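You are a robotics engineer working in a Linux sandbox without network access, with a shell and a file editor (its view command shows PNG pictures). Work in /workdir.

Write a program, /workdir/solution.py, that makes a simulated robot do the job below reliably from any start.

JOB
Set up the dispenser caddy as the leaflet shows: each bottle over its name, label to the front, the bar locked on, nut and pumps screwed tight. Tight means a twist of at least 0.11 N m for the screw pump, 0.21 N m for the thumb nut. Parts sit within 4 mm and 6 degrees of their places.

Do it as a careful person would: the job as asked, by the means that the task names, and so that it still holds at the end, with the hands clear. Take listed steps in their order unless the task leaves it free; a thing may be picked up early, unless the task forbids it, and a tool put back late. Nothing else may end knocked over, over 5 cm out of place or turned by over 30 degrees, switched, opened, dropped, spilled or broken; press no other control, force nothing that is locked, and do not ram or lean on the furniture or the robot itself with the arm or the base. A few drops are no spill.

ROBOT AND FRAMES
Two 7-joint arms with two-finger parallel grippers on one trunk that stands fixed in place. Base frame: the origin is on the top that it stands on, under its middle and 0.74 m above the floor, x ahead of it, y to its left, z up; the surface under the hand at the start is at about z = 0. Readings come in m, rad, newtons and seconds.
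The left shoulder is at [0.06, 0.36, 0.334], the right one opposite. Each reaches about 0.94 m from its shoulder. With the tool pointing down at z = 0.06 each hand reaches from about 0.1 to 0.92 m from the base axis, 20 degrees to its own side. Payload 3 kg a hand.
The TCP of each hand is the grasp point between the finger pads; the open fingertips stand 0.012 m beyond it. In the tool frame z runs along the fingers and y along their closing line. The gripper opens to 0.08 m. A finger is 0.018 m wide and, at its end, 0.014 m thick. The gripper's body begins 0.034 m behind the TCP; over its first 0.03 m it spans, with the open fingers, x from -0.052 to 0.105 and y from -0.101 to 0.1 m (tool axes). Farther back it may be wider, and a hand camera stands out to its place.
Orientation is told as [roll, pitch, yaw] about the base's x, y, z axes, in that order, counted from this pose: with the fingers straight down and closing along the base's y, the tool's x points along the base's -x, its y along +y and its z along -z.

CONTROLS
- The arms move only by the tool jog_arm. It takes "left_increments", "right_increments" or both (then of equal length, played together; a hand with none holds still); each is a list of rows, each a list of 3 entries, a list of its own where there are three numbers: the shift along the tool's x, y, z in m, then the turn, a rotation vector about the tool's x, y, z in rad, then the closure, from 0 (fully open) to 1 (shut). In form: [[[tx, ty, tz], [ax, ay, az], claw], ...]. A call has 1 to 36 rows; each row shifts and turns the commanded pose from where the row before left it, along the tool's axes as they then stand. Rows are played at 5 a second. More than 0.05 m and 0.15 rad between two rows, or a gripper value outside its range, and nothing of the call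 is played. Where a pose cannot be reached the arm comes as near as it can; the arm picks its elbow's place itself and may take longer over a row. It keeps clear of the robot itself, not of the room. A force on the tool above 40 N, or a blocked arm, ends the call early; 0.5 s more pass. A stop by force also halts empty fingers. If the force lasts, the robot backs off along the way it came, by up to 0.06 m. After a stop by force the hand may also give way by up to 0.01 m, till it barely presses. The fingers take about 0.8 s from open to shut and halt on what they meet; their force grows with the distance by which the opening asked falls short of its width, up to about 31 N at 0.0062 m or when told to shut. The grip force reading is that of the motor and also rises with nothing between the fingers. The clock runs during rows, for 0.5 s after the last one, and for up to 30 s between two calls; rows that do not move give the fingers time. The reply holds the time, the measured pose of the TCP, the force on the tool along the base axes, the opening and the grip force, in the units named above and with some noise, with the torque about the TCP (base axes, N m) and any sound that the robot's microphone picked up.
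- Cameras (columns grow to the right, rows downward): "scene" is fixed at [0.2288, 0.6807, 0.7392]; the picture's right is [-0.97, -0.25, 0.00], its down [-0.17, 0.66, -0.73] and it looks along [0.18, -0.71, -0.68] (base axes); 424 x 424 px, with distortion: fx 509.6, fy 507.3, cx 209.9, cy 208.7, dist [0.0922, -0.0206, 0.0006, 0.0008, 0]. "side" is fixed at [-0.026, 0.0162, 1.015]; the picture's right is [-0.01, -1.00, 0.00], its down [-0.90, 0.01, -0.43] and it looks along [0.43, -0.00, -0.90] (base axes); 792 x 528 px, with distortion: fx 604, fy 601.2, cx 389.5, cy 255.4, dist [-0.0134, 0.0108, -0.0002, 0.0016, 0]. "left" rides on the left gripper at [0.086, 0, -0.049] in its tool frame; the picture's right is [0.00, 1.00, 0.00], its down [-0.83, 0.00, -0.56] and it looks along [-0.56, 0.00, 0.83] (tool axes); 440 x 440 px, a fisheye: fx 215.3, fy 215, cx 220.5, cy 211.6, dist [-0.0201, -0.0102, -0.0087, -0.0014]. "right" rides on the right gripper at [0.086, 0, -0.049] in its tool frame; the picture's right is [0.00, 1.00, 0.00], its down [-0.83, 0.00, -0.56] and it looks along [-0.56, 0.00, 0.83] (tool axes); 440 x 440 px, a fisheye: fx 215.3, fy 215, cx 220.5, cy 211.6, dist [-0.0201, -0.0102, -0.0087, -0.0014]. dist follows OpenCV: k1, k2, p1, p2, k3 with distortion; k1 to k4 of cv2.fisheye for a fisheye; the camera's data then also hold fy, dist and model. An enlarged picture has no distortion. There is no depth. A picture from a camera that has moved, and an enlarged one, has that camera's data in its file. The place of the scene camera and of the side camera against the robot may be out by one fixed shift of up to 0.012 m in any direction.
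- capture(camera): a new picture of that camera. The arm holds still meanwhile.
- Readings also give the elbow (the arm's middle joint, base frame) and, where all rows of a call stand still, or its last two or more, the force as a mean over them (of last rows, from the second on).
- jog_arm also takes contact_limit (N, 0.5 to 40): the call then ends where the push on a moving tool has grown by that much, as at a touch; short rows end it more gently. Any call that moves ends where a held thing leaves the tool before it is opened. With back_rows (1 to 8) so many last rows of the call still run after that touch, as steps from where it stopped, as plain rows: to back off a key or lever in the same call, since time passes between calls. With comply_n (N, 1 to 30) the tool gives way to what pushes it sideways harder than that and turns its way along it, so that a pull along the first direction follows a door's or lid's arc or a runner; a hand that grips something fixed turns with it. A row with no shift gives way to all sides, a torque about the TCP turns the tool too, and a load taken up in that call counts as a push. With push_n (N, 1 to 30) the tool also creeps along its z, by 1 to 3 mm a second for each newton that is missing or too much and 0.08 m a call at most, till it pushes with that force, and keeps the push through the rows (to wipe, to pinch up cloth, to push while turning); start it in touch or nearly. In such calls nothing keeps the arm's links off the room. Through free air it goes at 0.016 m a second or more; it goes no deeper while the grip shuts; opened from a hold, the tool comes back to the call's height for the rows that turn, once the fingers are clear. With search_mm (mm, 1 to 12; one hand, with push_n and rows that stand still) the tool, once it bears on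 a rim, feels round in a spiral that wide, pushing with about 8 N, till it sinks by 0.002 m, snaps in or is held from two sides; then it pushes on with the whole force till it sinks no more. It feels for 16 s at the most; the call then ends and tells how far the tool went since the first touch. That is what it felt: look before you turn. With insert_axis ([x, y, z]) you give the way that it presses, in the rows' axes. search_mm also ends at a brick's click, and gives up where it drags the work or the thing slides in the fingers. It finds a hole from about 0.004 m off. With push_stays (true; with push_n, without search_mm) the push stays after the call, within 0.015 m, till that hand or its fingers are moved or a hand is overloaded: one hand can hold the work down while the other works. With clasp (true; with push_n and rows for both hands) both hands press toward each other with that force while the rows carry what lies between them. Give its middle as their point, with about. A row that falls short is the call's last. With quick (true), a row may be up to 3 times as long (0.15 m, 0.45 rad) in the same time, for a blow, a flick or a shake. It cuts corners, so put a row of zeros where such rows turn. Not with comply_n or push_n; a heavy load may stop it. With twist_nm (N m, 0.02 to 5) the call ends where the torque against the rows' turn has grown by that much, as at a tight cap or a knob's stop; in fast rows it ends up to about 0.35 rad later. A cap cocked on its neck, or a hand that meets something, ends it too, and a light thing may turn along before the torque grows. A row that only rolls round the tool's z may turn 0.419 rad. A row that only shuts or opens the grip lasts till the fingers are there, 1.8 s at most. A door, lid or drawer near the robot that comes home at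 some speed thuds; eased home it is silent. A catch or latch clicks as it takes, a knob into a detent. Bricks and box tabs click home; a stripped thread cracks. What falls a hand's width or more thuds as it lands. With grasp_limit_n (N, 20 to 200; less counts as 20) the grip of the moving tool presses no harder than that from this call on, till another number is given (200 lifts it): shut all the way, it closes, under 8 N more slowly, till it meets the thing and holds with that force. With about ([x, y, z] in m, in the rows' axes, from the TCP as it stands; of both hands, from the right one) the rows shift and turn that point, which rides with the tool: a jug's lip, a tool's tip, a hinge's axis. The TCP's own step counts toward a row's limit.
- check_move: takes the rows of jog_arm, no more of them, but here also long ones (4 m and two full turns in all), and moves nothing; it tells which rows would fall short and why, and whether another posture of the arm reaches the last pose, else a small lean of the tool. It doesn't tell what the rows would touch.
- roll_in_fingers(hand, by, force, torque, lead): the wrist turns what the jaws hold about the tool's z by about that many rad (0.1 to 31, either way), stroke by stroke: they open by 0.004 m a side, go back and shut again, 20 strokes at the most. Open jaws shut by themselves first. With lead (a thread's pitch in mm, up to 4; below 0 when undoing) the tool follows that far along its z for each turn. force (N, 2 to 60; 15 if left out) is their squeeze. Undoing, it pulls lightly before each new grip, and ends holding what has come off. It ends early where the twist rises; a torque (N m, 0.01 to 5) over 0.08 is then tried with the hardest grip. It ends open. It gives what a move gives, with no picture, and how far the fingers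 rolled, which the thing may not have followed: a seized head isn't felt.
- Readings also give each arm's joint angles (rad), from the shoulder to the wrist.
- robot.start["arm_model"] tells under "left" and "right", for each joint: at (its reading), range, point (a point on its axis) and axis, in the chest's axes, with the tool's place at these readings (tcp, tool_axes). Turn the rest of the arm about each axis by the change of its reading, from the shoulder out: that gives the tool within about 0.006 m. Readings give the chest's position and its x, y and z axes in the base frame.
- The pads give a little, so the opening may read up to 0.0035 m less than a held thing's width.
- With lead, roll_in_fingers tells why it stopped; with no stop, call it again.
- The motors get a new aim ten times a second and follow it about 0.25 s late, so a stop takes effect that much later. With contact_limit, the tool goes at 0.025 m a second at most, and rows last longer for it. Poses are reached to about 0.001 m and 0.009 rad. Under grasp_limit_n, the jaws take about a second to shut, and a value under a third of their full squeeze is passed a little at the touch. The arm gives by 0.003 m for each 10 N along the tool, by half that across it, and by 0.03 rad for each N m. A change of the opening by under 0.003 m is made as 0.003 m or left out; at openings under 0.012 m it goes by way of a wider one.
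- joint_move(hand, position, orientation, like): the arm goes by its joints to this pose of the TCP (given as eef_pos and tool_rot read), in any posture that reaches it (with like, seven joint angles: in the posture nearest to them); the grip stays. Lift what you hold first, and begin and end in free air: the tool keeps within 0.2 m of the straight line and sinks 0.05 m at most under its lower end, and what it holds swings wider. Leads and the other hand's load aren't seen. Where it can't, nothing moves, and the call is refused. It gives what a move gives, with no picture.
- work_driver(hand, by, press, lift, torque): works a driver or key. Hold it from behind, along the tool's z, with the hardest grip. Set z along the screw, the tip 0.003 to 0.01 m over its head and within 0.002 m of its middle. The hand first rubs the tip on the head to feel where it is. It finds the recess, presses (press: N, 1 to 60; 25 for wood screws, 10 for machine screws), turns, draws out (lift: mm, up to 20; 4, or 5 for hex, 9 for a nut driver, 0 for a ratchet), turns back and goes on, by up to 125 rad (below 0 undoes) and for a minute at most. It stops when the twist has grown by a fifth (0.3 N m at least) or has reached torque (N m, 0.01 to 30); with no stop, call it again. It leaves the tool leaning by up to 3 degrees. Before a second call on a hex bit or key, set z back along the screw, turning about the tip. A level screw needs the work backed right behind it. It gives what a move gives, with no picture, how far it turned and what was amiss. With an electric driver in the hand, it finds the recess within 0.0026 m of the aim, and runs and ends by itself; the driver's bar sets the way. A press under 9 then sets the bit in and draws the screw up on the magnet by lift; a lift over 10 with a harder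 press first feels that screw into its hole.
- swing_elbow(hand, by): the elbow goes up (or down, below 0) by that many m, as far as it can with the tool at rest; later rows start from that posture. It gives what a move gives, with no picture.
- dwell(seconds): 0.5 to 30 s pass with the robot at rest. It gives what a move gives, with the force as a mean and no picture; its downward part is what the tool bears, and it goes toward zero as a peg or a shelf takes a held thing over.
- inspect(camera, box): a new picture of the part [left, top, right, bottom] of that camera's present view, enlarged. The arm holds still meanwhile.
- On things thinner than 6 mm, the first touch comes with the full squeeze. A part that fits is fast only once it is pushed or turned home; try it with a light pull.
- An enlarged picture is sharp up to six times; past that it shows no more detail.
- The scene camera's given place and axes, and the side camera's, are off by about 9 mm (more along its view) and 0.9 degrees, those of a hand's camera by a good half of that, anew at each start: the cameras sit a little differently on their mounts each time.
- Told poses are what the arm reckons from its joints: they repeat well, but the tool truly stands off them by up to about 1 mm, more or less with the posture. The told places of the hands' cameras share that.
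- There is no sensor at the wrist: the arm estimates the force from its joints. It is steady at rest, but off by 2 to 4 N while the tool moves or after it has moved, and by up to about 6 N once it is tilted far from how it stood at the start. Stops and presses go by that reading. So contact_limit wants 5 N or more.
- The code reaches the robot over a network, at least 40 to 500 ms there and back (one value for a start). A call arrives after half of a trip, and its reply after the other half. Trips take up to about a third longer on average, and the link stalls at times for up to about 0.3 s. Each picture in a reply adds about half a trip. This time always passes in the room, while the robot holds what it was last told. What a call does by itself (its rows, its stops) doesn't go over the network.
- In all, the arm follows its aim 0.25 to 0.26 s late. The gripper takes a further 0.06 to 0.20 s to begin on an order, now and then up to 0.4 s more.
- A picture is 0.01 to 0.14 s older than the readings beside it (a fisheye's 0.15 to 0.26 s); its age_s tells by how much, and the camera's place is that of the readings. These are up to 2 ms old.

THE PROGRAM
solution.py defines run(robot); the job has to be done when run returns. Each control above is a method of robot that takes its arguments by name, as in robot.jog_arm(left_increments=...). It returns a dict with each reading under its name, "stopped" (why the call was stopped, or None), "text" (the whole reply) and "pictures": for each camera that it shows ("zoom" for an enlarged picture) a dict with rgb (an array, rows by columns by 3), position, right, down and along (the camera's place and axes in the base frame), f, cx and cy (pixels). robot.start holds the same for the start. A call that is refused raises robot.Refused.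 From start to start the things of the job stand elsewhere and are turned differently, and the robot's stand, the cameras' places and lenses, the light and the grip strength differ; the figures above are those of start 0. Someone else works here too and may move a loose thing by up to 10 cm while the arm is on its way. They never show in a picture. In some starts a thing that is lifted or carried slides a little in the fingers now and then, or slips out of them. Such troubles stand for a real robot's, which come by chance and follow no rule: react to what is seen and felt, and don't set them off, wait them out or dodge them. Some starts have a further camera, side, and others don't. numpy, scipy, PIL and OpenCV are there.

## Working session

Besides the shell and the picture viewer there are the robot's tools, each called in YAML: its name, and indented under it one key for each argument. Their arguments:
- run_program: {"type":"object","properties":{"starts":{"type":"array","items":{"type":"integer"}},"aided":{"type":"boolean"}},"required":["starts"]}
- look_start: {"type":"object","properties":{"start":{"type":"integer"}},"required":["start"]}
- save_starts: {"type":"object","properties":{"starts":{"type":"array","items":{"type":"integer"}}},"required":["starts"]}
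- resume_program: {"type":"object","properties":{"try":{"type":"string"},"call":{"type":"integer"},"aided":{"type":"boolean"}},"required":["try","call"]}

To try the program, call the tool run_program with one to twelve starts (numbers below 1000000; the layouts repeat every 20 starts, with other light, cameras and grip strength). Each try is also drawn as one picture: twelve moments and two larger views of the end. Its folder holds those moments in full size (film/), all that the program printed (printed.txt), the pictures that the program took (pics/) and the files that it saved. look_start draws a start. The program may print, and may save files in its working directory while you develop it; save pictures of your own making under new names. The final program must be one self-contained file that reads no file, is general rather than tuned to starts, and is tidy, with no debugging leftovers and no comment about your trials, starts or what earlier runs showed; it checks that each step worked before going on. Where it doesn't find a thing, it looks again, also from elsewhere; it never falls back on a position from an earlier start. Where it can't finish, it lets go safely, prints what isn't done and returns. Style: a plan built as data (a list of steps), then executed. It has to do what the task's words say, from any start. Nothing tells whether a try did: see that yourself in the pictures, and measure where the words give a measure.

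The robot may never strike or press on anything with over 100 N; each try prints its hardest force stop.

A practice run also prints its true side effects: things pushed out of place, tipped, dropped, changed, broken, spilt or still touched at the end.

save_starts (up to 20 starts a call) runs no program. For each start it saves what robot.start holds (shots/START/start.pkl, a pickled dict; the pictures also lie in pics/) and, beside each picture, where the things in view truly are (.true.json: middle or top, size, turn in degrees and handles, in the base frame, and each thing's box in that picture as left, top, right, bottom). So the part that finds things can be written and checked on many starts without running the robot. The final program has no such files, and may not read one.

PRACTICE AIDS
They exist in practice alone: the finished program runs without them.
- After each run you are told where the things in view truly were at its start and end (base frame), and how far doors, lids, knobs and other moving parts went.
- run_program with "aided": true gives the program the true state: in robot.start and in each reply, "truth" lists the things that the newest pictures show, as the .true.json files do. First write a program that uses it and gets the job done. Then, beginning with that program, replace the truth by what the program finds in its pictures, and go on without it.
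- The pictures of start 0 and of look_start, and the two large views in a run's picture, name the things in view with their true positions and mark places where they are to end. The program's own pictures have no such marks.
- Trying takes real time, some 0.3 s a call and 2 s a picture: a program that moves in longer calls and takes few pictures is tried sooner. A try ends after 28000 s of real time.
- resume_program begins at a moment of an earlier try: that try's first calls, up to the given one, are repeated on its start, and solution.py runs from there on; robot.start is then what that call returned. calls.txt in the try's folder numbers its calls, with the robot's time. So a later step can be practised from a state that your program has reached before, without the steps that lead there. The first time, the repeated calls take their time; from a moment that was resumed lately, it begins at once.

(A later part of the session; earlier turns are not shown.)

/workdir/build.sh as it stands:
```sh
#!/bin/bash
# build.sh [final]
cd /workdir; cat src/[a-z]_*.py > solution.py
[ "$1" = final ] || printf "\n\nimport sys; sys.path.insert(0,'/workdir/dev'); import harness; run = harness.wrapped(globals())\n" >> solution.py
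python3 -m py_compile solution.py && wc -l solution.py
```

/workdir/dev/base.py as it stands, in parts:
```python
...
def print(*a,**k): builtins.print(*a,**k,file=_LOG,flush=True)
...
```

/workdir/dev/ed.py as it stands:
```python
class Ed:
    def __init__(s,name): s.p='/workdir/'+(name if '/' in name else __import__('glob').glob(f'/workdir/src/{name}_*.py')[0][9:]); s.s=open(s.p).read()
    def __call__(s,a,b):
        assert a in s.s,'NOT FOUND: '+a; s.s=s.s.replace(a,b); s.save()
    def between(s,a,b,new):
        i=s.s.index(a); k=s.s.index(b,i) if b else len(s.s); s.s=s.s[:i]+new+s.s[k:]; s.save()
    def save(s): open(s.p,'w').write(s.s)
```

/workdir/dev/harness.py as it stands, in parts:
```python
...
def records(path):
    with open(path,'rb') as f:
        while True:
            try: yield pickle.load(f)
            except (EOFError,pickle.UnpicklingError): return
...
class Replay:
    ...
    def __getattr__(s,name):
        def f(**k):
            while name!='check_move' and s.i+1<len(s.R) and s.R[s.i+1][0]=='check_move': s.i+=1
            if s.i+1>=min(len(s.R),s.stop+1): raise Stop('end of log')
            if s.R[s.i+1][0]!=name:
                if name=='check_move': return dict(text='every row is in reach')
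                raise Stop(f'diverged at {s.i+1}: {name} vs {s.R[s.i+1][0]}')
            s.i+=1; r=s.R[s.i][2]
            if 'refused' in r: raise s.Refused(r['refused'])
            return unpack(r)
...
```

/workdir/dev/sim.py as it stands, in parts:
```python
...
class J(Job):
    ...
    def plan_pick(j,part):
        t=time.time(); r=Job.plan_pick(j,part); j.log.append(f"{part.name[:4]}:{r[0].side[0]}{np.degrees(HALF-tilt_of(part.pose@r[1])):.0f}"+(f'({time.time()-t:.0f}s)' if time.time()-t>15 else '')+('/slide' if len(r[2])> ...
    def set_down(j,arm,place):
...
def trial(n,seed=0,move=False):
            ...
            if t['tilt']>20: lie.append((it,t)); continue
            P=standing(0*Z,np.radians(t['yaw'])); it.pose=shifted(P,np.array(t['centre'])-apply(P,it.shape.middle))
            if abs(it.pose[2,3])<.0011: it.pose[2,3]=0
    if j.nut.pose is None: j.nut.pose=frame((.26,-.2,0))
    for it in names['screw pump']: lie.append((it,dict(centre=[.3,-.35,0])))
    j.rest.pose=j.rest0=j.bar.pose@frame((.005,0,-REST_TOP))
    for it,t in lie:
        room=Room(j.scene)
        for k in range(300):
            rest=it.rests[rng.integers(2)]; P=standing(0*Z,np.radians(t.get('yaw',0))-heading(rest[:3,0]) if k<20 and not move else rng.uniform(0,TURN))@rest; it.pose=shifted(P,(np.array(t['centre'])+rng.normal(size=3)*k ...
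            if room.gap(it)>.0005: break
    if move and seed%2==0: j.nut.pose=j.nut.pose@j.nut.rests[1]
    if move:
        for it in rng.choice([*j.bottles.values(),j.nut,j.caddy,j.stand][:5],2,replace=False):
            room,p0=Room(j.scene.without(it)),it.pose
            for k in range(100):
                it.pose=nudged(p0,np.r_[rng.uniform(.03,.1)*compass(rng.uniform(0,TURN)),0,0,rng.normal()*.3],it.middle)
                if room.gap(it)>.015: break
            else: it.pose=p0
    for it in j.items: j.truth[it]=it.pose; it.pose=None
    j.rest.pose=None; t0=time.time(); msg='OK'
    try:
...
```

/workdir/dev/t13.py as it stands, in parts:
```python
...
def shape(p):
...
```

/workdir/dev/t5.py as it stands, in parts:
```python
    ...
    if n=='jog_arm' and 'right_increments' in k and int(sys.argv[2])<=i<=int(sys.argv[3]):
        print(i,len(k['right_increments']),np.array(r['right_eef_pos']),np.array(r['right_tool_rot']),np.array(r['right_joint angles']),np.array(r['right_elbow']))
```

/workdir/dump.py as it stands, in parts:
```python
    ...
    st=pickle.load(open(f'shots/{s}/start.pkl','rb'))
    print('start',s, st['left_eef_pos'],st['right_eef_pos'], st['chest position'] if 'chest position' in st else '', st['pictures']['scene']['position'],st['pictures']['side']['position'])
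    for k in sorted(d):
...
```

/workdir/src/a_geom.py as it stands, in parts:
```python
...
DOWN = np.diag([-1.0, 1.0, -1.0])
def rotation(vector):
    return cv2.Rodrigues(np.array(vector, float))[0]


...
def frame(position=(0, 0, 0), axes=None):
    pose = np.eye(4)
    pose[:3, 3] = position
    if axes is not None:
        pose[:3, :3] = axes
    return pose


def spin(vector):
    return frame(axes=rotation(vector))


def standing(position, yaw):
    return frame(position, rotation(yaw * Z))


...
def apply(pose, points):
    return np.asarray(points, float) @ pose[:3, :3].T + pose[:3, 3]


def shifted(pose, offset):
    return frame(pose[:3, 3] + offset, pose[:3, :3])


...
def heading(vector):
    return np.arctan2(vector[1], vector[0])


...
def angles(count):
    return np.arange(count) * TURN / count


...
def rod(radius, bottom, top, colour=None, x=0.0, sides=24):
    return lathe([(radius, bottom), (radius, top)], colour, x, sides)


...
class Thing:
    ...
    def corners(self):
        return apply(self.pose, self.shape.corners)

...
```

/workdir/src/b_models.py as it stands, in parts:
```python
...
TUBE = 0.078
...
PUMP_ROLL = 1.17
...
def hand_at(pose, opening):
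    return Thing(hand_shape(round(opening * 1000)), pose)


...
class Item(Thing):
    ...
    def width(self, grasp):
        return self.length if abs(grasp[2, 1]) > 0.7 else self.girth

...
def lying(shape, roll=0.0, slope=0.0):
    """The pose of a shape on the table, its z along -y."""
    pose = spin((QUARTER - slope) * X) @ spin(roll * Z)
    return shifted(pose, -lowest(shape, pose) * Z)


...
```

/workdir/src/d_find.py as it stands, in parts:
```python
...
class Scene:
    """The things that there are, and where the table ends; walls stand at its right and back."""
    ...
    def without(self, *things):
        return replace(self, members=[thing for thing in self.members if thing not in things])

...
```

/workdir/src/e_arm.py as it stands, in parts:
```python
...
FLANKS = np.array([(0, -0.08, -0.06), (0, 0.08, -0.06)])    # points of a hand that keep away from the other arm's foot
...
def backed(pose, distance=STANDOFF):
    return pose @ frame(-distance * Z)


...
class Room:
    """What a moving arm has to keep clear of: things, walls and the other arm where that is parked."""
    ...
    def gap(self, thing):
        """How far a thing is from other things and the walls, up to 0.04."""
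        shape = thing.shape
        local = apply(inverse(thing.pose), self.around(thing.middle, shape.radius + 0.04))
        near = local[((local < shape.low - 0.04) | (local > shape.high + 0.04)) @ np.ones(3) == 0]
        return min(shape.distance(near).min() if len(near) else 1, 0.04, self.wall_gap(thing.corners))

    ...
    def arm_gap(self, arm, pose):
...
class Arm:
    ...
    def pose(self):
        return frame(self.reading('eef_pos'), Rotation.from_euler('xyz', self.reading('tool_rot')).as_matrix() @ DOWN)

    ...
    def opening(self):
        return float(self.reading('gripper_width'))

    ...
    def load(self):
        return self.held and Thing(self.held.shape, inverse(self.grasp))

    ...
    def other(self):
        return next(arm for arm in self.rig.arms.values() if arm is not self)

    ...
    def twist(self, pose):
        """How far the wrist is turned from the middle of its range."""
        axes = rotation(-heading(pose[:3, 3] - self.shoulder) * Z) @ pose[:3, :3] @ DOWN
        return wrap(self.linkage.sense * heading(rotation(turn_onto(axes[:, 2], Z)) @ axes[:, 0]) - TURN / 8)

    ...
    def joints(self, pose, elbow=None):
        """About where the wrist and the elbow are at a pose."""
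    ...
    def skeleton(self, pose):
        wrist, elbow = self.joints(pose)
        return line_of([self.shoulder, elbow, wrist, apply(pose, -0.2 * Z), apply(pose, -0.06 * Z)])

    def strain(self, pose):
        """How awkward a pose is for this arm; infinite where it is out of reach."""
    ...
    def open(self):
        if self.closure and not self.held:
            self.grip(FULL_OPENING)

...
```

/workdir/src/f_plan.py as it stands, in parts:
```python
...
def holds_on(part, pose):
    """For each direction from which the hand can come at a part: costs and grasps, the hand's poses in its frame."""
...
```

```bash
cd /workdir && sed -n 87,120p runs/028_start9/log.txt | cut -c1-260; cd dev; python3 - <<'EOF'
import sys
sys.path.insert(0,'.')
from harness import *
R=list(records('../runs/028_start9/calls.pkl'))
for i in range(404,425):
    n,k,r=R[i]
    print(i,n,r.get('left_eef_pos'),r.get('left_tool_rot'),r.get('left_elbow'),r.get('right_elbow'),(r.get('text','') if n=='check_move' else '')[:150].replace('\n','|'))
EOF
```

```text
[ 430   642  629]    > joint_move l [0.3996, 0.4197, 0.3598] [0.5, 1.2, -0.8] stops so far: 2
[ 431   643  630]    > dwell r [0.36, -0.3601, 0.5597] [1.3, -1.5, -1.7] stops so far: 2
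[ 433   645  635]    > joint_move l [0.3999, 0.1306, 0.3599] [-0.8, 1.1, -1.0] stops so far: 2
[ 434   647  636]    > dwell r [0.36, -0.36, 0.5597] [1.2, -1.3, -1.6] stops so far: 2
[ 436   649  640]    > joint_move l [0.4372, 0.369, 0.4452] [-1.0, 2.0, -0.8] stops so far: 2
[ 437   651  642]    > joint_move l [0.3201, 0.5597, 0.5196] [0.0, 1.4, -0.4] stops so far: 2
[ 438   653  644]    > joint_move r [0.4002, -0.3802, 0.3602] [1.1, -0.3, 1.2] stops so far: 2
[ 439   655  645]    > dwell r [0.4, -0.3803, 0.3601] [1.3, -0.2, 0.4] stops so far: 2
[ 441   656  649]    > joint_move r [0.3997, -0.1202, 0.3596] [0.3, 1.3, 0.3] stops so far: 2
[ 442   658  650]    > dwell r [0.3997, -0.1202, 0.3596] [0.5, 1.4, 0.4] stops so far: 2
[ 444   660  659]    > joint_move r [0.3602, -0.359, 0.5602] [-0.8, -0.8, 0.5] stops so far: 2
[ 446   665  662]    > joint_move l [0.4915, 0.369, 0.4311] [-1.0, 0.2, -0.8] stops so far: 2
[ 447   668  663]    > joint_move l [0.4948, 0.0958, 0.3147] [-0.6, 1.5, -0.9] stops so far: 2
[ 448   670  665]    > joint_move l [0.3215, -0.1187, 0.1742] [0.9, 1.8, -0.8] stops so far: 2
[ 449   671  666]    > dwell r [0.3602, -0.359, 0.5602] [-0.5, -0.4, 1.1] stops so far: 2
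[ 451   672  668]  refit nut s-0.1 m0.90 o0.54 d [-0.1 -0.3  0.6] [ 0. -0. -0.] [ 317.3 -121.6  151.4] y-117 t0.2 err[ 0.3 -0.6 -0.1] dy51 T1
[ 451   672  668]  refit caddy s0.4 m0.68 o0.80 d [ 0.2 -0.7  0. ] [ 0.   0.  -0.1] [369.5 -23.4   0. ] y-117 t0.0 err[-0.5 -1.4  1. ] dy1 T0
[ 452   672  670]    > jog_arm l [0.3219, -0.1206, 0.1497] [-0.4, 0.5, -1.2] stops so far: 2
[ 453   675  672]    > dwell r [0.3601, -0.3591, 0.5602] [-0.5, -0.3, 1.1] stops so far: 2
[ 455   676  674]  refit nut s-0.1 m0.90 o0.57 d [-0.  -0.2 -0.2] [ 0. -0.  0.] [ 317.8 -123.7  127.1] y-117 t0.3 err[ 0.7 -0.7 -0.4] dy51 T0
[ 455   676  674]  refit caddy s0.4 m0.67 o0.75 d [ 0.1 -0.2  0. ] [ 0.   0.  -0.2] [369.5 -23.6   0. ] y-118 t0.0 err[-0.5 -1.6  1. ] dy0 T0
[ 456   676  676]    > jog_arm l [0.3221, -0.1194, 0.1496] [-1.1, 0.9, -1.5] stops so far: 2
[ 457   679  677]    > jog_arm l [0.322, -0.1194, 0.1496] [-1.1, 0.9, -1.5] stops so far: 2
[ 458   680  678]    > jog_arm l [0.3217, -0.1193, 0.1503] [0.0, 1.9, -1.6] stops so far: 2
[ 459   681  682]    > jog_arm l [0.3216, -0.1195, 0.1394] [-0.7, 1.5, -1.9] stops so far: 2 | stopped in row 13 (left hand): CONTACT
[ 460   684  684]    > jog_arm l [0.3211, -0.1196, 0.15] [-0.6, 2.3, -2.1] stops so far: 2
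[ 461   685  685]    > dwell r [0.3601, -0.3591, 0.5602] [-0.5, -0.3, 1.2] stops so far: 2
[ 463   686  687]  refit nut s-0.1 m0.90 o0.57 d [-0.1 -0.2  0.1] [ 0. -0.  0.] [ 316.9 -123.   127.3] y-118 t0.1 err[-0.1 -1.  -0.2] dy51 T1
[ 463   686  687]  refit caddy s0.3 m0.67 o0.73 d [-0.   0.1  0. ] [ 0.   0.  -0.2] [369.5 -23.5   0. ] y-118 t0.0 err[-0.5 -1.5  1. ] dy0 T0
[ 464   686  689]    > jog_arm l [0.3236, -0.1191, 0.1495] [-1.0, -0.1, -0.6] stops so far: 2
[ 465   688  693]    > jog_arm l [0.3228, -0.1193, 0.1397] [-0.7, 0.9, 0.0] stops so far: 2 | stopped in row 13 (left hand): CONTACT
[ 466   692  694]    > jog_arm l [0.3235, -0.1194, 0.1499] [-0.3, 2.1, -1.8] stops so far: 2
[ 467   693  695]    > dwell r [0.3601, -0.3591, 0.5602] [-0.5, -0.3, 1.2] stops so far: 2
[ 469   694  697]  refit nut s-0.1 m0.90 o0.55 d [-0.  -0.1  0. ] [ 0. -0.  0.] [ 319.2 -122.7  127.1] y-118 t0.1 err[ 0.2 -0.7 -0.4] dy51 T1
404 check_move None None None None left hand would fall short: row 1 (row 1: the arm would meet the robot's body; short by 0.244 m and 0.436 rad; another posture of the arm reaches the 
405 check_move None None None None every row is in reach
406 jog_arm [0.3203, 0.5592, 0.5194] [-0.003, -0.003, 0.0] [-0.049, 0.271, 0.629] [-0.093, -0.358, 0.6232] 
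407 dwell [0.3203, 0.5592, 0.5194] [-0.003, -0.003, 0.0] [-0.049, 0.271, 0.629] [-0.093, -0.358, 0.6232] 
408 joint_move [0.5424, 0.2793, 0.4398] [-0.17, -0.424, -0.768] [0.0299, 0.359, 0.6591] [-0.093, -0.358, 0.6232] 
409 joint_move [0.4831, -0.0538, 0.312] [-0.19, -0.655, -1.192] [0.124, 0.3038, 0.6491] [-0.093, -0.358, 0.6232] 
410 joint_move [0.2225, -0.1894, 0.13] [-0.004, -0.525, -1.574] [0.1039, 0.176, 0.601] [-0.093, -0.358, 0.6232] 
411 jog_arm [0.163, -0.1898, 0.0837] [0.009, -0.527, -1.58] [0.0829, 0.14, 0.575] [-0.093, -0.358, 0.6232] 
412 dwell [0.163, -0.1896, 0.0837] [0.009, -0.527, -1.58] [0.0829, 0.14, 0.575] [-0.093, -0.358, 0.6232] 
413 capture None None None None 
414 inspect None None None None 
415 jog_arm [0.1629, -0.2243, 0.0222] [-0.002, -0.519, -1.574] [0.0839, 0.094, 0.5221] [-0.093, -0.358, 0.6232] 
416 jog_arm [0.1619, -0.2257, 0.0223] [-0.002, -0.527, -1.576] [0.0809, 0.094, 0.5219] [-0.093, -0.358, 0.6232] 
417 jog_arm [0.1622, -0.226, 0.0233] [-0.002, -0.519, -1.576] [0.0851, 0.094, 0.5221] [-0.093, -0.358, 0.6232] 
418 jog_arm [0.1625, -0.2252, 0.0231] [-0.002, -0.519, -1.576] [0.0841, 0.094, 0.522] [-0.093, -0.358, 0.6232] 
419 dwell [0.1625, -0.2252, 0.0231] [-0.002, -0.519, -1.576] [0.0841, 0.094, 0.522] [-0.093, -0.358, 0.6232] 
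420 jog_arm [0.1626, -0.2256, 0.0529] [-0.002, -0.519, -1.576] [0.1121, 0.109, 0.536] [-0.093, -0.358, 0.6232] 
421 check_move None None None None every row is in reach
422 jog_arm [0.1625, -0.2257, 0.0525] [-0.002, -0.519, -1.576] [0.1109, 0.1089, 0.536] [-0.093, -0.358, 0.6232] 
423 jog_arm [0.1629, -0.2255, 0.1029] [-0.002, -0.517, -1.576] [0.1461, 0.1279, 0.5471] [-0.093, -0.358, 0.6232] 
424 jog_arm [0.2224, -0.2255, 0.1309] [-0.004, -0.517, -1.576] [0.198, 0.147, 0.539] [-0.093, -0.358, 0.6232] 
```

```bash
cd /workdir && ls shots/0/pics shots/7/pics; ls runs | grep -E "start(0|7|17)$"; python3 - <<'EOF'
import json,cv2,glob,numpy as np
out=[]
for s in (0,7,17):
    for cam in ('side','scene','right'):
        f=f'shots/{s}/pics/000_{cam}'
        try: T=json.load(open(f+'.true.json'))['things']
        except Exception as e: continue
        im=cv2.imread(f+'.png'); b=[t for t in T if t['name'] in('pump stand','screw pump')]
        if not b: continue
        B=np.array([t['box'] for t in b]); l,t,r,bt=B[:,0].min(),B[:,1].min(),B[:,2].max(),B[:,3].max(); c=np.array([(l+r)/2,(t+bt)/2]); h=max(r-l,bt-t)/2+15
        M=np.array([[200/h,0,200-c[0]*200/h],[0,200/h,200-c[1]*200/h]]); o=cv2.warpAffine(im,M,(400,400),flags=cv2.INTER_CUBIC); cv2.putText(o,f'{s} {cam}',(5,20),0,.6,(0,0,255),2); out.append(o)
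while len(out)%3: out.append(out[0]*0)
cv2.imwrite('dev/v/a.png',np.vstack([np.hstack(out[i:i+3]) for i in range(0,len(out),3)]))
EOF
```

```text
shots/0/pics:
000_left.json
000_left.png
000_left.true.json
000_right.json
000_right.png
000_right.true.json
000_scene.json
000_scene.png
000_scene.true.json
000_side.json
000_side.png
000_side.true.json

shots/7/pics:
000_left.json
000_left.png
000_left.true.json
000_right.json
000_right.png
000_right.true.json
000_scene.json
000_scene.png
000_scene.true.json
000_side.json
000_side.png
000_side.true.json
002_start0
006_start0
008_start17
008_start7
026_start17
026_start7Traceback (most recent call last):
  File "<stdin>", line 10, in <module>
KeyError: 'box'
```

View /workdir/dev/v/a.png

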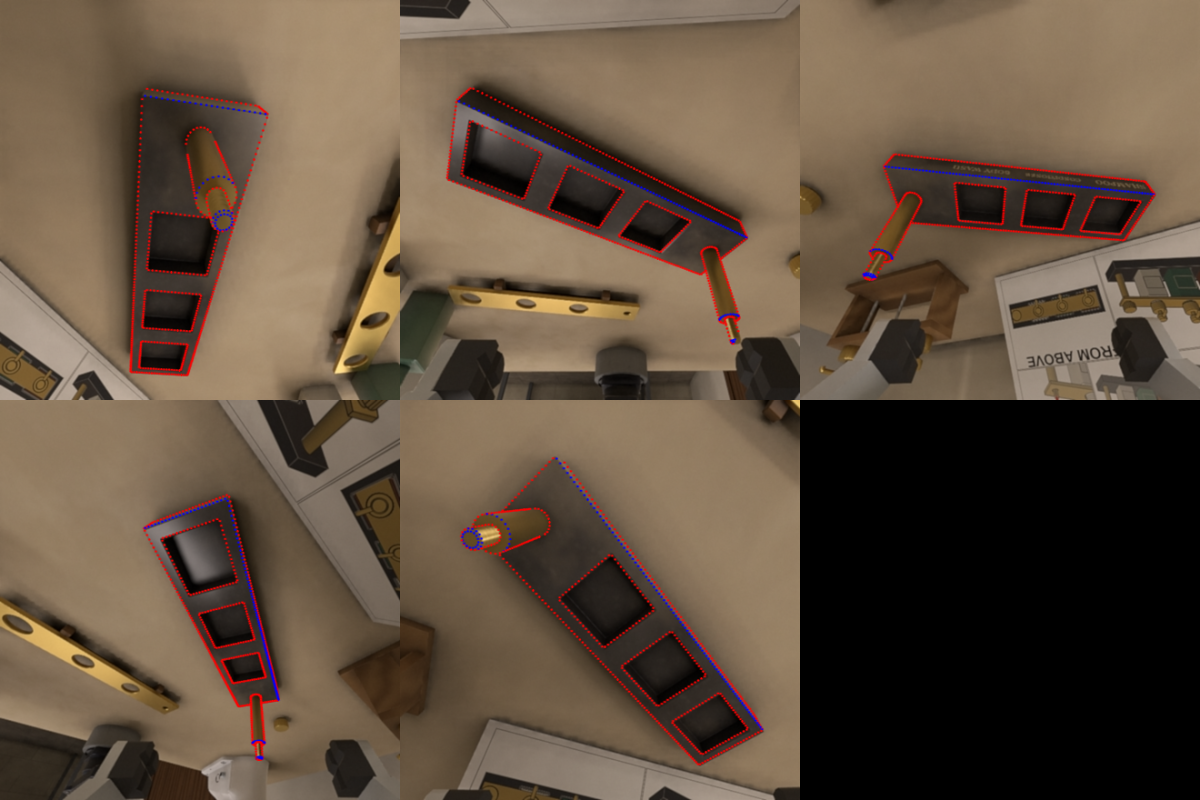

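```bash
cd /workdir && python3 - <<'EOF'
import json,cv2,glob,numpy as np
out=[]
print(json.load(open('shots/0/pics/000_side.true.json'))['things'][5])
for s in (0,7,17):
    for cam in ('side','scene','right'):
        f=f'shots/{s}/pics/000_{cam}'
        try: T=json.load(open(f+'.true.json'))['things']
        except Exception as e: continue
        im=cv2.imread(f+'.png'); b=[t for t in T if t['name'] in('pump stand','screw pump')]
        if not b: continue
        key=[k for k in b[0] if 'box' in k][0]
        B=np.array([t[key] for t in b]); l,t,r,bt=B[:,0].min(),B[:,1].min(),B[:,2].max(),B[:,3].max(); c=np.array([(l+r)/2,(t+bt)/2]); h=max(r-l,bt-t)/2+15
        M=np.array([[200/h,0,200-c[0]*200/h],[0,200/h,200-c[1]*200/h]]); o=cv2.warpAffine(im,M,(400,400),flags=cv2.INTER_CUBIC); cv2.putText(o,f'{s} {cam}',(5,20),0,.6,(0,0,255),2); out.append(o)
while len(out)%3: out.append(out[0]*0)
cv2.imwrite('dev/v/a.png',np.vstack([np.hstack(out[i:i+3]) for i in range(0,len(out),3)]))
EOF
grep -h "locate pump " runs/026_start7/log.txt runs/026_start17/log.txt | cut -c1-200
```

```text
{'name': 'screw pump', 'centre': [0.405, -0.15, 0.021], 'size': [0.03, 0.048, 0.119], 'yaw': 19.0, 'tilt': 90, 'foot_top_z': [-0.002, 0.045], 'box': [450, 269, 514, 298]}Traceback (most recent call last):
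  File "<stdin>", line 12, in <module>
KeyError: 'box'
grep: runs/026_start7/log.txt: No such file or directory
grep: runs/026_start17/log.txt: No such file or directory
```

View /workdir/dev/v/a.png

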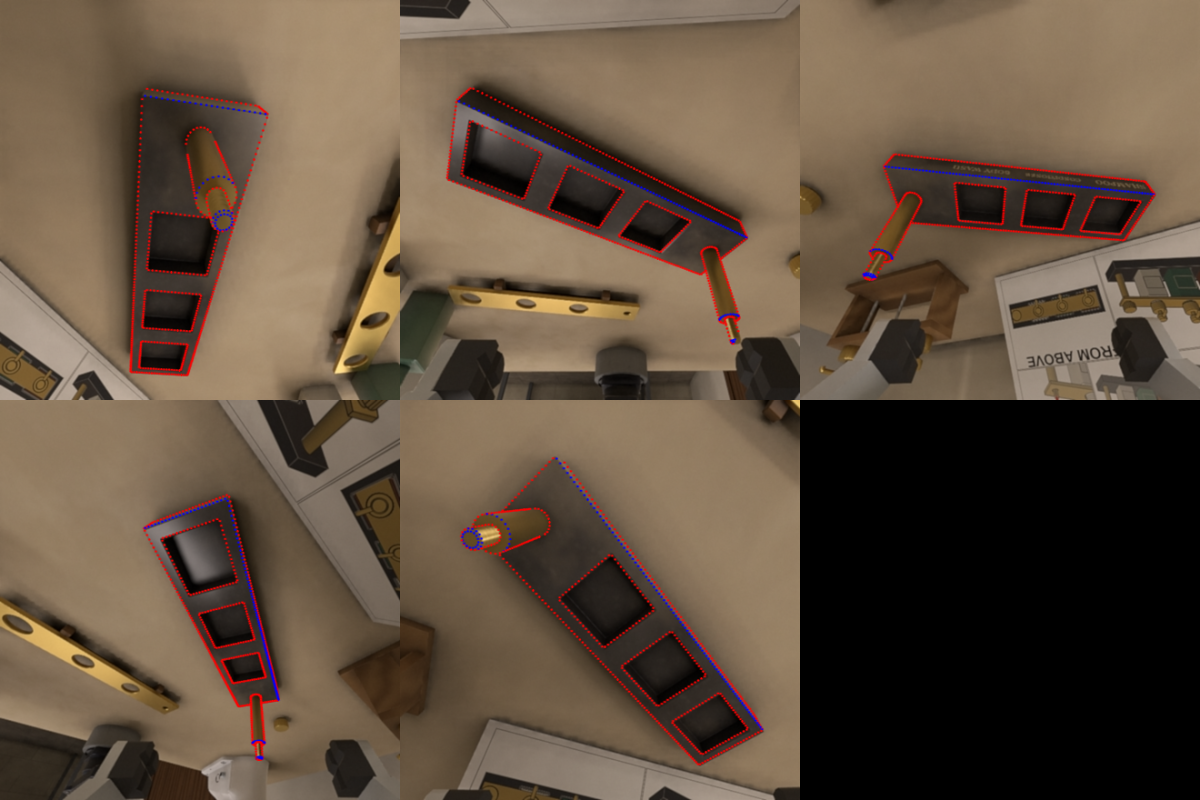

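```bash
cd /workdir && python3 - <<'EOF'
import json,cv2,glob,numpy as np
out=[]
for s in (0,7,17):
    for cam in ('side','scene','right'):
        f=f'shots/{s}/pics/000_{cam}'
        try: T=json.load(open(f+'.true.json'))['things']
        except Exception as e: continue
        im=cv2.imread(f+'.png'); b=[t for t in T if t['name'] in('pump stand','screw pump') and 'box' in t]
        if not b: continue
        B=np.array([t['box'] for t in b]); l,t,r,bt=B[:,0].min(),B[:,1].min(),B[:,2].max(),B[:,3].max(); c=np.array([(l+r)/2,(t+bt)/2]); h=max(r-l,bt-t)/2+15
        M=np.array([[200/h,0,200-c[0]*200/h],[0,200/h,200-c[1]*200/h]]); o=cv2.warpAffine(im,M,(400,400),flags=cv2.INTER_CUBIC); cv2.putText(o,f'{s} {cam}',(5,20),0,.6,(0,0,255),2); out.append(o)
while len(out)%3: out.append(out[0]*0)
cv2.imwrite('dev/v/a.png',np.vstack([np.hstack(out[i:i+3]) for i in range(0,len(out),3)])); print(len(out))
EOF
ls runs/026_start7 runs/026_start17
```

```text
9
runs/026_start17:
calls.txt
film
film.png
pics
printed.txt
solution.py

runs/026_start7:
calls.txt
film
film.png
pics
printed.txt
solution.py
```

View /workdir/dev/v/a.png

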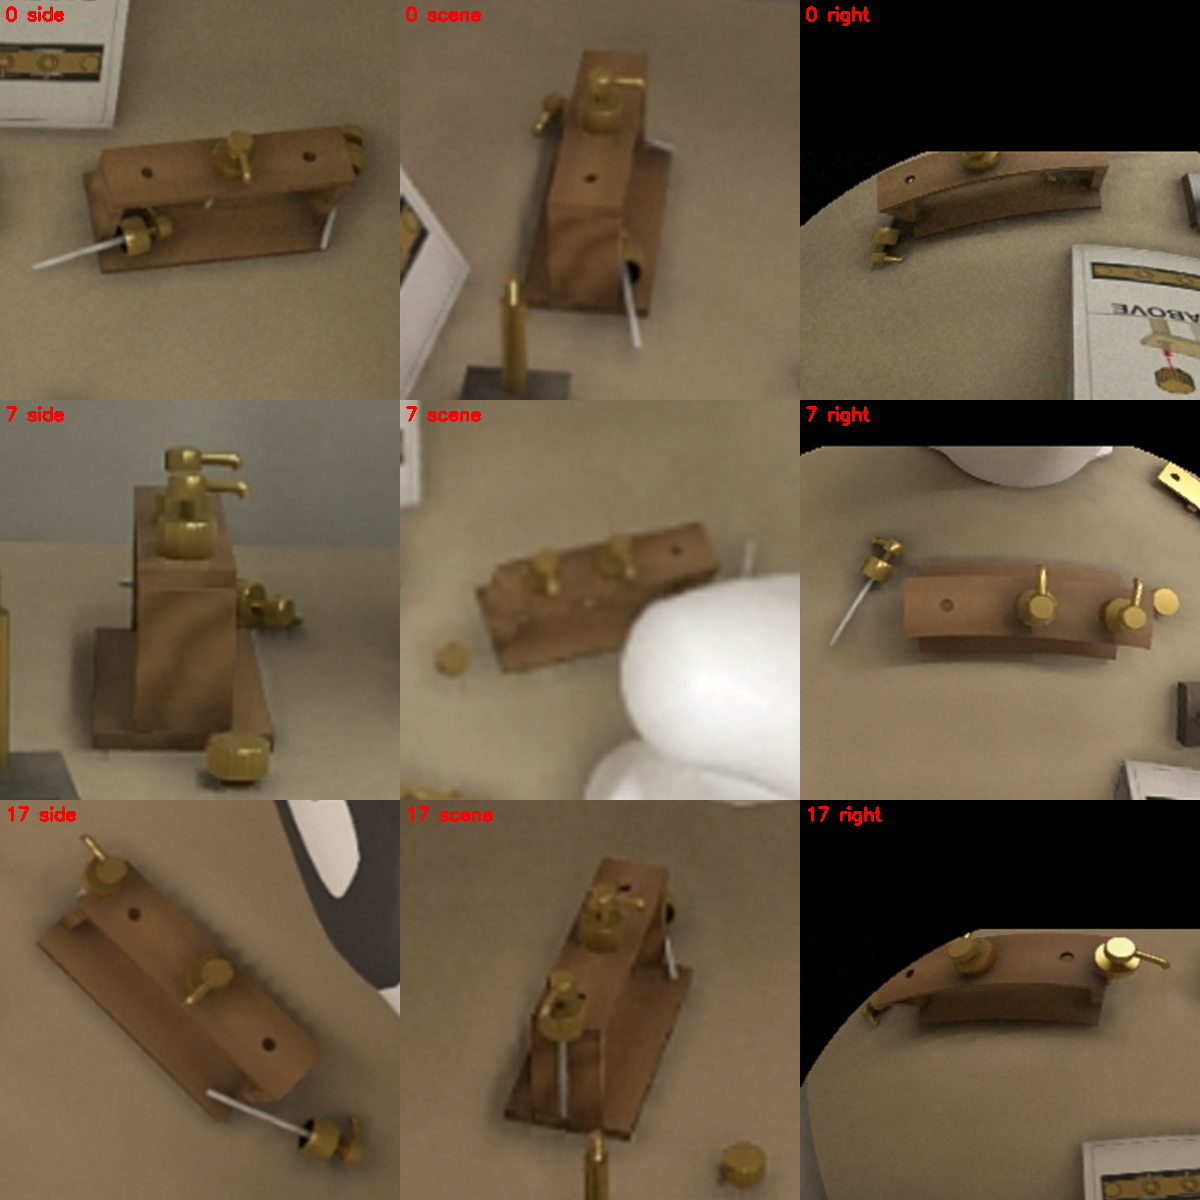

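```bash
cd /workdir/dev && cat > /tmp/e1.py <<'EOF'
from ed import Ed
b=Ed('b'); e=Ed('e'); g=Ed('g')
b("TUBE = 0.078\n","TUBE, TUBE_WIDTH = 0.078, 0.005\n")
b("rod(0.0025, -TUBE, 0, 'white', sides=12)","rod(TUBE_WIDTH / 2, -TUBE, 0, 'white', sides=12)")
b("""    spots: tuple = ()           # points at which it can be gripped
""","""    spots: tuple = ()           # points at which it can be gripped; those well under its z = 0 are on a tube
""")
b("return self.length if abs(grasp[2, 1]) > 0.7 else self.girth","return self.length if abs(grasp[2, 1]) > 0.7 else TUBE_WIDTH if grasp[2, 3] < -0.015 else self.girth")
b("""twins=[spin(a * Z) for a in angles(8)[1:]], spots=[0.016 * Z, 0.01 * Z], sides=12, girth=0.0295, length=0.041)""",
"""twins=[spin(a * Z) for a in angles(8)[1:]], spots=[z * Z for z in (0.016, 0.01, -0.03, -0.05, -0.068)],
                sides=12, girth=0.0295, length=0.041)""")
e("""        flanks = apply(pose, FLANKS) - arm.other.shoulder
        return min(nearest - 0.07, 0.4 * (apart - 0.212), np.hypot(*flanks.T[:2]).min() - 0.185)""",
"""        flanks = apply(pose, FLANKS)
        from_foot = np.hypot(*(flanks - arm.other.shoulder).T[:2]) - np.interp(flanks[:, 2], (0.1, 0.15), (0.16, 0.185))
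        return min(nearest - 0.07, 0.4 * (apart - 0.212), from_foot.min())""")
e("if abs(self.opening - item.width(self.grasp)) > 0.006:","if abs(self.opening - item.width(self.grasp)) > 0.006 or self.opening < 0.0007:")
g("if part.sides > 4 and part.width(arm.grasp) == part.girth:","if part.sides > 4 and part.width(arm.grasp) != part.length:")
EOF
PYTHONPATH=. python3 /tmp/e1.py
python3 - <<'EOF'
s=open('sim.py').read()
s=s.replace("""        for k in range(300):
            rest=it.rests""","""        for k in range(300):
            if t['centre'][2]>.018 and t['centre'][2]<.03:
                rest=lying(it.shape,-PUMP_ROLL); z=np.array([.33,-.944,0]); P=standing(0*Z,heading(z)-heading(rest[:3,2]))@rest; it.pose=shifted(P,(np.array(t['centre'])+rng.normal(size=3)*k*.0001-apply(P,it.shape.middle))*(1,1,0)+.008*Z)
                if room.gap(it)>-.001: break
                continue
            rest=it.rests""")
s=s.replace("('/LEN' if abs(r[1][2,1])>.7 else ''))","('/LEN' if abs(r[1][2,1])>.7 else '/TUBE' if r[1][2,3]<-.015 else ''))")
open('sim.py','w').write(s)
EOF
cd ..; ./build.sh; cat dev/lib.py | head -20; cd dev; export OMP_NUM_THREADS=1; (timeout 500 python3 sim.py 19 9 1 4 > /tmp/a.txt 2>&1 & timeout 500 python3 sim.py 7 0 14 16 > /tmp/b.txt 2>&1; wait); cat /tmp/a.txt /tmp/b.txt | cut -c1-400
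```

```text
2019 solution.py
import sys,glob,pickle,time,os
for _f in sorted(glob.glob('/workdir/src/[a-z]_*.py')): exec(compile(open(_f).read(),_f,'exec'))
np.set_printoptions(precision=2,suppress=True,linewidth=200)
def draw(view,things,scene=None,sc=2,col=(0,0,255)):
    im=cv2.resize(view.rgb[:,:,::-1].astype(np.uint8),None,fx=sc,fy=sc,interpolation=cv2.INTER_CUBIC)
    for t in things:
        U,N,O,J=visible_edges(view,t,(scene or Scene(list(things))).without(t))
        for u,o in zip(U,O): cv2.circle(im,tuple(np.round(((u+.5)*sc-.5)*8).astype(int)),5,col if o else (255,0,0),-1,cv2.LINE_AA,3)
    return im
def grid(ims,cols):
    ims=list(ims); ims+=[ims[0]*0]*(-len(ims)%cols); return np.vstack([np.hstack(ims[i:i+cols]) for i in range(0,len(ims),cols)])
lg=lambda T:np.r_[T[:3,3]*1e3,rotation_vector(T[:3,:3])*1e3]
19 TROUBLE screw the nut tight: there is no way to take the nut and put it down 31s calls 129 wall 0.22 sham:l30>cadd30 cond:r15>cadd15 body:l0>cadd0 bar:l0>cadd0
9 OK 21s calls 389 wall 0.12 sham:l30>cadd30 cond:r15>cadd15 body:r15>cadd15 bar:r15>cadd15 nut:l15>cadd15l pump:r15>cadd15rrrrr pump:r15>cadd15rrrrr pump:r15>cadd15rrrrr
1 OK 39s calls 440 wall 0.09 sham:l45>TABLE45 sham:l15>cadd15 cond:l45>cadd45 body:l0>cadd0 bar:l0>cadd0 nut:l0>cadd0l pump:l15>cadd15lllll pump:l0>cadd0lllll pump:r30/TUBE>TABLE30 pump:r30>pump60 pump:r0>cadd0rrrrr
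4 OK 36s calls 453 wall 0.07 sham:l45>TABLE45 sham:l30>cadd30 cond:r15>cadd15 body:l15>cadd15 bar:r15>cadd15 nut:r15>cadd15r pump:r15>cadd15rrrrr pump:r15>cadd15rllll pump:r15/TUBE>TABLE15 pump:r30>pump60 pump:r15>cadd15rrrrr
7 OK 30s calls 449 wall 0.07 sham:l45>cadd45 cond:r15>cadd15 body:r0>cadd0 bar:l15>cadd15 nut:r45>cadd45r pump:r45>cadd45rllll pump:r45>cadd45rrrrr pump:r30/TUBE>TABLE30 pump:r30>pump60 pump:r30>cadd30rrrrr
0 TROUBLE screw a pump tight on the: there is no way to take the pump and put it down 29s calls 373 wall 0.09 sham:l0>cadd0 cond:r30>cadd30 body:l0>cadd0 bar:l0>cadd0 nut:l15>cadd15l pump:r0>cadd0rllll pump:r30>pump60 pump:r0>cadd0rllll
14 OK 32s calls 429 wall 0.06 sham:l0>cadd0 cond:l30>cadd30 body:l0>cadd0 bar:l0>cadd0 nut:l15>cadd15l pump:r15>cadd15rllll pump:r15>cadd15rrrrr pump:r0/TUBE>TABLE0 pump:r30>pump60 pump:r0>cadd0rrrrr
16 OK 34s calls 449 wall 0.05 sham:l45>cadd45 cond:l30>cadd30 body:l0>cadd0 bar:l0>TABLE0 bar:l0>cadd0 nut:l15>cadd15l pump:r15>cadd15rrrrr pump:r15>cadd15rrrrr pump:r15/TUBE>TABLE15 pump:r30>pump60 pump:r0>cadd0lllll
```

```bash
cd /workdir/dev && cat > d2.py <<'EOF'
import sys,collections; __name__='x'; exec(open('sim.py').read())
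def parts(room,arm,pose,opening):
    hand=hand_at(pose,opening); wrist,elbow=arm.joints(pose)
    apart=np.linalg.norm(arm.skeleton(pose)[:,None]-arm.other.parked_skeleton,axis=2).min(); fl=apply(pose,FLANKS)
    return dict(hand=room.gap(hand),arm=room.arm_gap(arm,pose),apart=.4*(apart-.212),fl=(np.hypot(*(fl-arm.other.shoulder).T[:2])-np.interp(fl[:,2],(.1,.15),(.16,.185))).min(),low=4*hand.corners[:,2].min())
def diag(j,part):
    room=Room(j.scene); holds=holds_on(part,part.pose); R=[]
    print(part.name,part.pose[:3,3],part.pose[:3,2],part.pose[:3,0], 'gap',Room(j.scene.without(part)).gap(part))
    for arm in j.arms:
        for grp in holds:
            for c,g in grp:
                hand=part.pose@g
                if arm.strain(hand)==np.inf: continue
                P=[parts(room,arm,backed(hand,b),part.opening(g)) for b in (0,.025,.07)]; m={k:round(min(p[k] for p in P)*1e3,1) for k in P[0]}
                R.append((min(m.values()),arm.side,g[:3,3].round(3).tolist(),hand[:3,2].round(2).tolist(),hand[:3,0].round(2).tolist(),m))
    for side in ('left','right'):
        for r in sorted([r for r in R if r[1]==side],key=lambda r:-r[0])[:6]: print(r)
o=J.plan_pick
def pp(j,part):
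    try: return o(j,part)
    except Trouble: diag(j,part); raise
J.plan_pick=pp
for n in map(int,sys.argv[1:]): j=trial(n)
EOF
export OMP_NUM_THREADS=1; (timeout 500 python3 d2.py 19 > /tmp/a.txt 2>&1 & timeout 500 python3 d2.py 0 > /tmp/b.txt 2>&1; wait); cat /tmp/a.txt /tmp/b.txt | sed 's/np.float64//g' | cut -c1-250
```

```text
nut [ 0.21 -0.26  0.  ] [0. 0. 1.] [-0.21 -0.98  0.  ] gap 0.04
((-2.6), 'left', [0.0, 0.0, 0.014], [-0.25, -0.08, -0.97], [-0.92, -0.3, 0.26], {'hand': (-2.6), 'arm': (17.0), 'apart': (17.0), 'fl': (30.0), 'low': (2.3)})
((-2.6), 'left', [-0.0, 0.001, 0.017], [-0.25, -0.08, -0.97], [-0.92, -0.3, 0.26], {'hand': (-2.6), 'arm': (17.1), 'apart': (17.1), 'fl': (29.5), 'low': (12.0)})
((-2.6), 'left', [-0.001, 0.001, 0.019], [-0.25, -0.08, -0.97], [-0.92, -0.3, 0.26], {'hand': (-2.6), 'arm': (17.1), 'apart': (17.1), 'fl': (28.9), 'low': (21.6)})
((-2.6), 'left', [-0.001, 0.002, 0.024], [-0.25, -0.08, -0.97], [-0.92, -0.3, 0.26], {'hand': (-2.6), 'arm': (17.2), 'apart': (17.2), 'fl': (27.9), 'low': (39.0)})
((-4.4), 'left', [-0.001, 0.002, 0.017], [-0.25, -0.08, -0.97], [-0.92, -0.3, 0.26], {'hand': (-4.4), 'arm': (17.8), 'apart': (17.8), 'fl': (31.4), 'low': (11.0)})
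((-4.9), 'left', [0.0, 0.0, 0.014], [-0.17, -0.19, -0.97], [0.65, 0.72, -0.26], {'hand': (-4.9), 'arm': (17.0), 'apart': (17.0), 'fl': (29.3), 'low': (2.3)})
((3.2), 'right', [-0.002, -0.001, 0.016], [0.22, -0.67, -0.71], [0.22, -0.67, 0.71], {'hand': (3.2), 'arm': (32.7), 'apart': (98.1), 'fl': (382.3), 'low': (5.7)})
((3.2), 'right', [-0.003, -0.002, 0.018], [0.22, -0.67, -0.71], [0.22, -0.67, 0.71], {'hand': (3.2), 'arm': (31.1), 'apart': (98.7), 'fl': (379.6), 'low': (12.7)})
((3.2), 'right', [-0.006, -0.003, 0.021], [0.22, -0.67, -0.71], [0.22, -0.67, 0.71], {'hand': (3.2), 'arm': (28.4), 'apart': (99.5), 'fl': (374.9), 'low': (25.5)})
((-1.4), 'right', [0.0, 0.0, 0.014], [0.22, -0.67, -0.71], [0.22, -0.67, 0.71], {'hand': (3.2), 'arm': (34.2), 'apart': (97.4), 'fl': (384.9), 'low': (-1.4)})
((-2.5), 'right', [-0.006, -0.003, 0.014], [0.22, -0.67, -0.71], [0.22, -0.67, 0.71], {'hand': (3.2), 'arm': (28.4), 'apart': (97.2), 'fl': (378.4), 'low': (-2.5)})
((-8.9), 'right', [-0.004, -0.002, 0.016], [0.15, -0.48, -0.87], [0.27, -0.82, 0.5], {'hand': (-0.2), 'arm': (-8.9), 'apart': (117.9), 'fl': (396.1), 'low': (3.3)})
19 TROUBLE screw the nut tight: there is no way to take the nut and put it down 34s calls 129 wall 0.22 sham:l30>cadd30 cond:r15>cadd15 body:l0>cadd0 bar:l0>cadd0
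pump [ 0.41 -0.17  0.02] [ 0.33 -0.94  0.  ] [ 0.37  0.13 -0.92] gap 1.3874469474896983e-06
((1.3), 'left', [-0.009, -0.001, -0.052], [0.54, -0.08, -0.84], [-0.2, 0.95, -0.22], {'hand': (1.3), 'arm': (47.3), 'apart': (47.3), 'fl': (139.7), 'low': (14.7)})
((-0.1), 'left', [-0.009, -0.001, -0.032], [0.54, -0.08, -0.84], [-0.2, 0.95, -0.22], {'hand': (-0.1), 'arm': (42.9), 'apart': (42.9), 'fl': (130.1), 'low': (14.7)})
((-0.2), 'left', [0.0, 0.0, -0.068], [0.47, 0.16, -0.87], [-0.33, 0.94, -0.0], {'hand': (-0.2), 'arm': (36.2), 'apart': (36.2), 'fl': (133.1), 'low': (4.4)})
((-0.2), 'left', [-0.002, -0.0, -0.068], [0.47, 0.16, -0.87], [-0.33, 0.94, -0.0], {'hand': (-0.2), 'arm': (35.6), 'apart': (35.6), 'fl': (132.0), 'low': (13.1)})
((-0.2), 'left', [-0.005, -0.001, -0.068], [0.47, 0.16, -0.87], [-0.33, 0.94, -0.0], {'hand': (-0.2), 'arm': (34.9), 'apart': (34.9), 'fl': (130.8), 'low': (21.7)})
((-0.2), 'left', [-0.009, -0.001, -0.068], [0.47, 0.16, -0.87], [-0.33, 0.94, -0.0], {'hand': (-0.2), 'arm': (33.8), 'apart': (33.8), 'fl': (127.2), 'low': (37.3)})
((1.6), 'right', [-0.009, -0.001, -0.068], [0.47, 0.16, -0.87], [0.33, -0.94, 0.0], {'hand': (1.6), 'arm': (41.4), 'apart': (135.4), 'fl': (382.9), 'low': (37.3)})
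((1.3), 'right', [-0.009, -0.001, -0.052], [0.54, -0.08, -0.84], [0.2, -0.95, 0.22], {'hand': (1.3), 'arm': (51.6), 'apart': (114.4), 'fl': (366.2), 'low': (14.7)})
((0.6), 'right', [-0.002, -0.0, -0.068], [0.47, 0.16, -0.87], [0.33, -0.94, 0.0], {'hand': (0.6), 'arm': (47.2), 'apart': (135.8), 'fl': (383.9), 'low': (13.1)})
((0.6), 'right', [-0.005, -0.001, -0.068], [0.47, 0.16, -0.87], [0.33, -0.94, 0.0], {'hand': (0.6), 'arm': (45.2), 'apart': (135.6), 'fl': (383.5), 'low': (21.7)})
((0.0), 'right', [0.0, 0.0, -0.068], [0.47, 0.16, -0.87], [0.33, -0.94, 0.0], {'hand': (0.0), 'arm': (49.3), 'apart': (135.9), 'fl': (384.2), 'low': (4.4)})
((-0.1), 'right', [-0.009, -0.001, -0.032], [0.54, -0.08, -0.84], [0.2, -0.95, 0.22], {'hand': (-0.1), 'arm': (46.6), 'apart': (122.3), 'fl': (385.4), 'low': (14.7)})
0 TROUBLE screw a pump tight on the: there is no way to take the pump and put it down 35s calls 373 wall 0.09 sham:l0>cadd0 cond:r30>cadd30 body:l0>cadd0 bar:l0>cadd0 nut:l15>cadd15l pump:r0>cadd0rllll pump:r30>pump60 pump:r0>cadd0rllll
```

```bash
cd /workdir/dev && cat > d3.py <<'EOF'
import sys,collections; __name__='x'; exec(open('sim.py').read())
o=J.plan_pick
def pp(j,part):
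    try: return o(j,part)
    except Trouble:
        arm=j.arms[0]
        for yaw in range(0,360,15):
            hand=frame(part.pose[:3,3]+.017*Z,rotation(np.radians(yaw)*Z)@DOWN); H=hand_at(hand,.041)
            G=sorted((round(Room(Scene([t])).gap(H)*1e3,1),getattr(t,'name','body')) for t in j.scene.things if t is not part)
            print(yaw,'twist %.2f strain %.2f arm %.3f'%(arm.twist(hand),arm.strain(hand),Room(j.scene).arm_gap(arm,hand)),G[:2])
        raise
J.plan_pick=pp
for n in map(int,sys.argv[1:]): j=trial(n)
EOF
OMP_NUM_THREADS=1 python3 d3.py 19 | sed 's/np.float64//g'
```

```text
0 twist -2.12 strain 4.14 arm -0.008 [((5.0), 'body'), ((32.0), 'pump')]
15 twist -2.38 strain 4.65 arm 0.001 [((4.3), 'body'), ((30.2), 'pump')]
30 twist -2.64 strain inf arm 0.001 [((4.6), 'body'), ((22.3), 'pump')]
45 twist -2.90 strain inf arm 0.001 [((4.3), 'body'), ((13.1), 'pump')]
60 twist 3.12 strain inf arm -0.000 [((3.5), 'pump stand'), ((11.7), 'pump')]
75 twist 2.86 strain inf arm -0.021 [((-4.0), 'pump'), ((-3.6), 'pump stand')]
90 twist 2.59 strain 5.35 arm -0.040 [((-6.8), 'pump stand'), ((-1.5), 'pump')]
105 twist 2.33 strain 4.53 arm -0.054 [((-3.6), 'pump'), ((-3.6), 'pump stand')]
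120 twist 2.07 strain 4.09 arm -0.060 [((-6.1), 'pump stand'), ((4.4), 'body')]
135 twist 1.81 strain 4.01 arm -0.057 [((7.3), 'body'), ((11.6), 'pump stand')]
150 twist 1.55 strain 4.01 arm -0.046 [((8.0), 'body'), ((9.9), 'pump stand')]
165 twist 1.28 strain 4.01 arm -0.028 [((0.3), 'pump stand'), ((7.3), 'pump')]
180 twist 1.02 strain 4.01 arm -0.008 [((-5.7), 'pump'), ((-5.4), 'pump stand')]
195 twist 0.76 strain 4.01 arm 0.001 [((-6.6), 'pump stand'), ((-0.5), 'pump')]
210 twist 0.50 strain 4.01 arm 0.001 [((3.9), 'pump stand'), ((22.4), 'pump')]
225 twist 0.24 strain 4.01 arm 0.001 [((13.1), 'pump'), ((15.0), 'pump stand')]
240 twist -0.02 strain 4.01 arm -0.000 [((3.5), 'pump stand'), ((11.7), 'pump')]
255 twist -0.29 strain 4.01 arm -0.021 [((-4.0), 'pump'), ((-3.6), 'pump stand')]
270 twist -0.55 strain 4.01 arm -0.040 [((-6.8), 'pump stand'), ((-1.5), 'pump')]
285 twist -0.81 strain 4.01 arm -0.054 [((-3.6), 'pump'), ((-3.6), 'pump stand')]
300 twist -1.07 strain 4.01 arm -0.060 [((-6.1), 'pump stand'), ((4.4), 'body')]
315 twist -1.33 strain 4.01 arm -0.057 [((7.3), 'body'), ((11.6), 'pump stand')]
330 twist -1.59 strain 4.01 arm -0.046 [((8.0), 'body'), ((18.9), 'pump')]
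345 twist -1.86 strain 4.01 arm -0.028 [((15.7), 'body'), ((28.6), 'pump')]
19 TROUBLE screw the nut tight: there is no way to take the nut and put it down 31s calls 129 wall 0.22 sham:l30>cadd30 cond:r15>cadd15 body:l0>cadd0 bar:l0>cadd0
```

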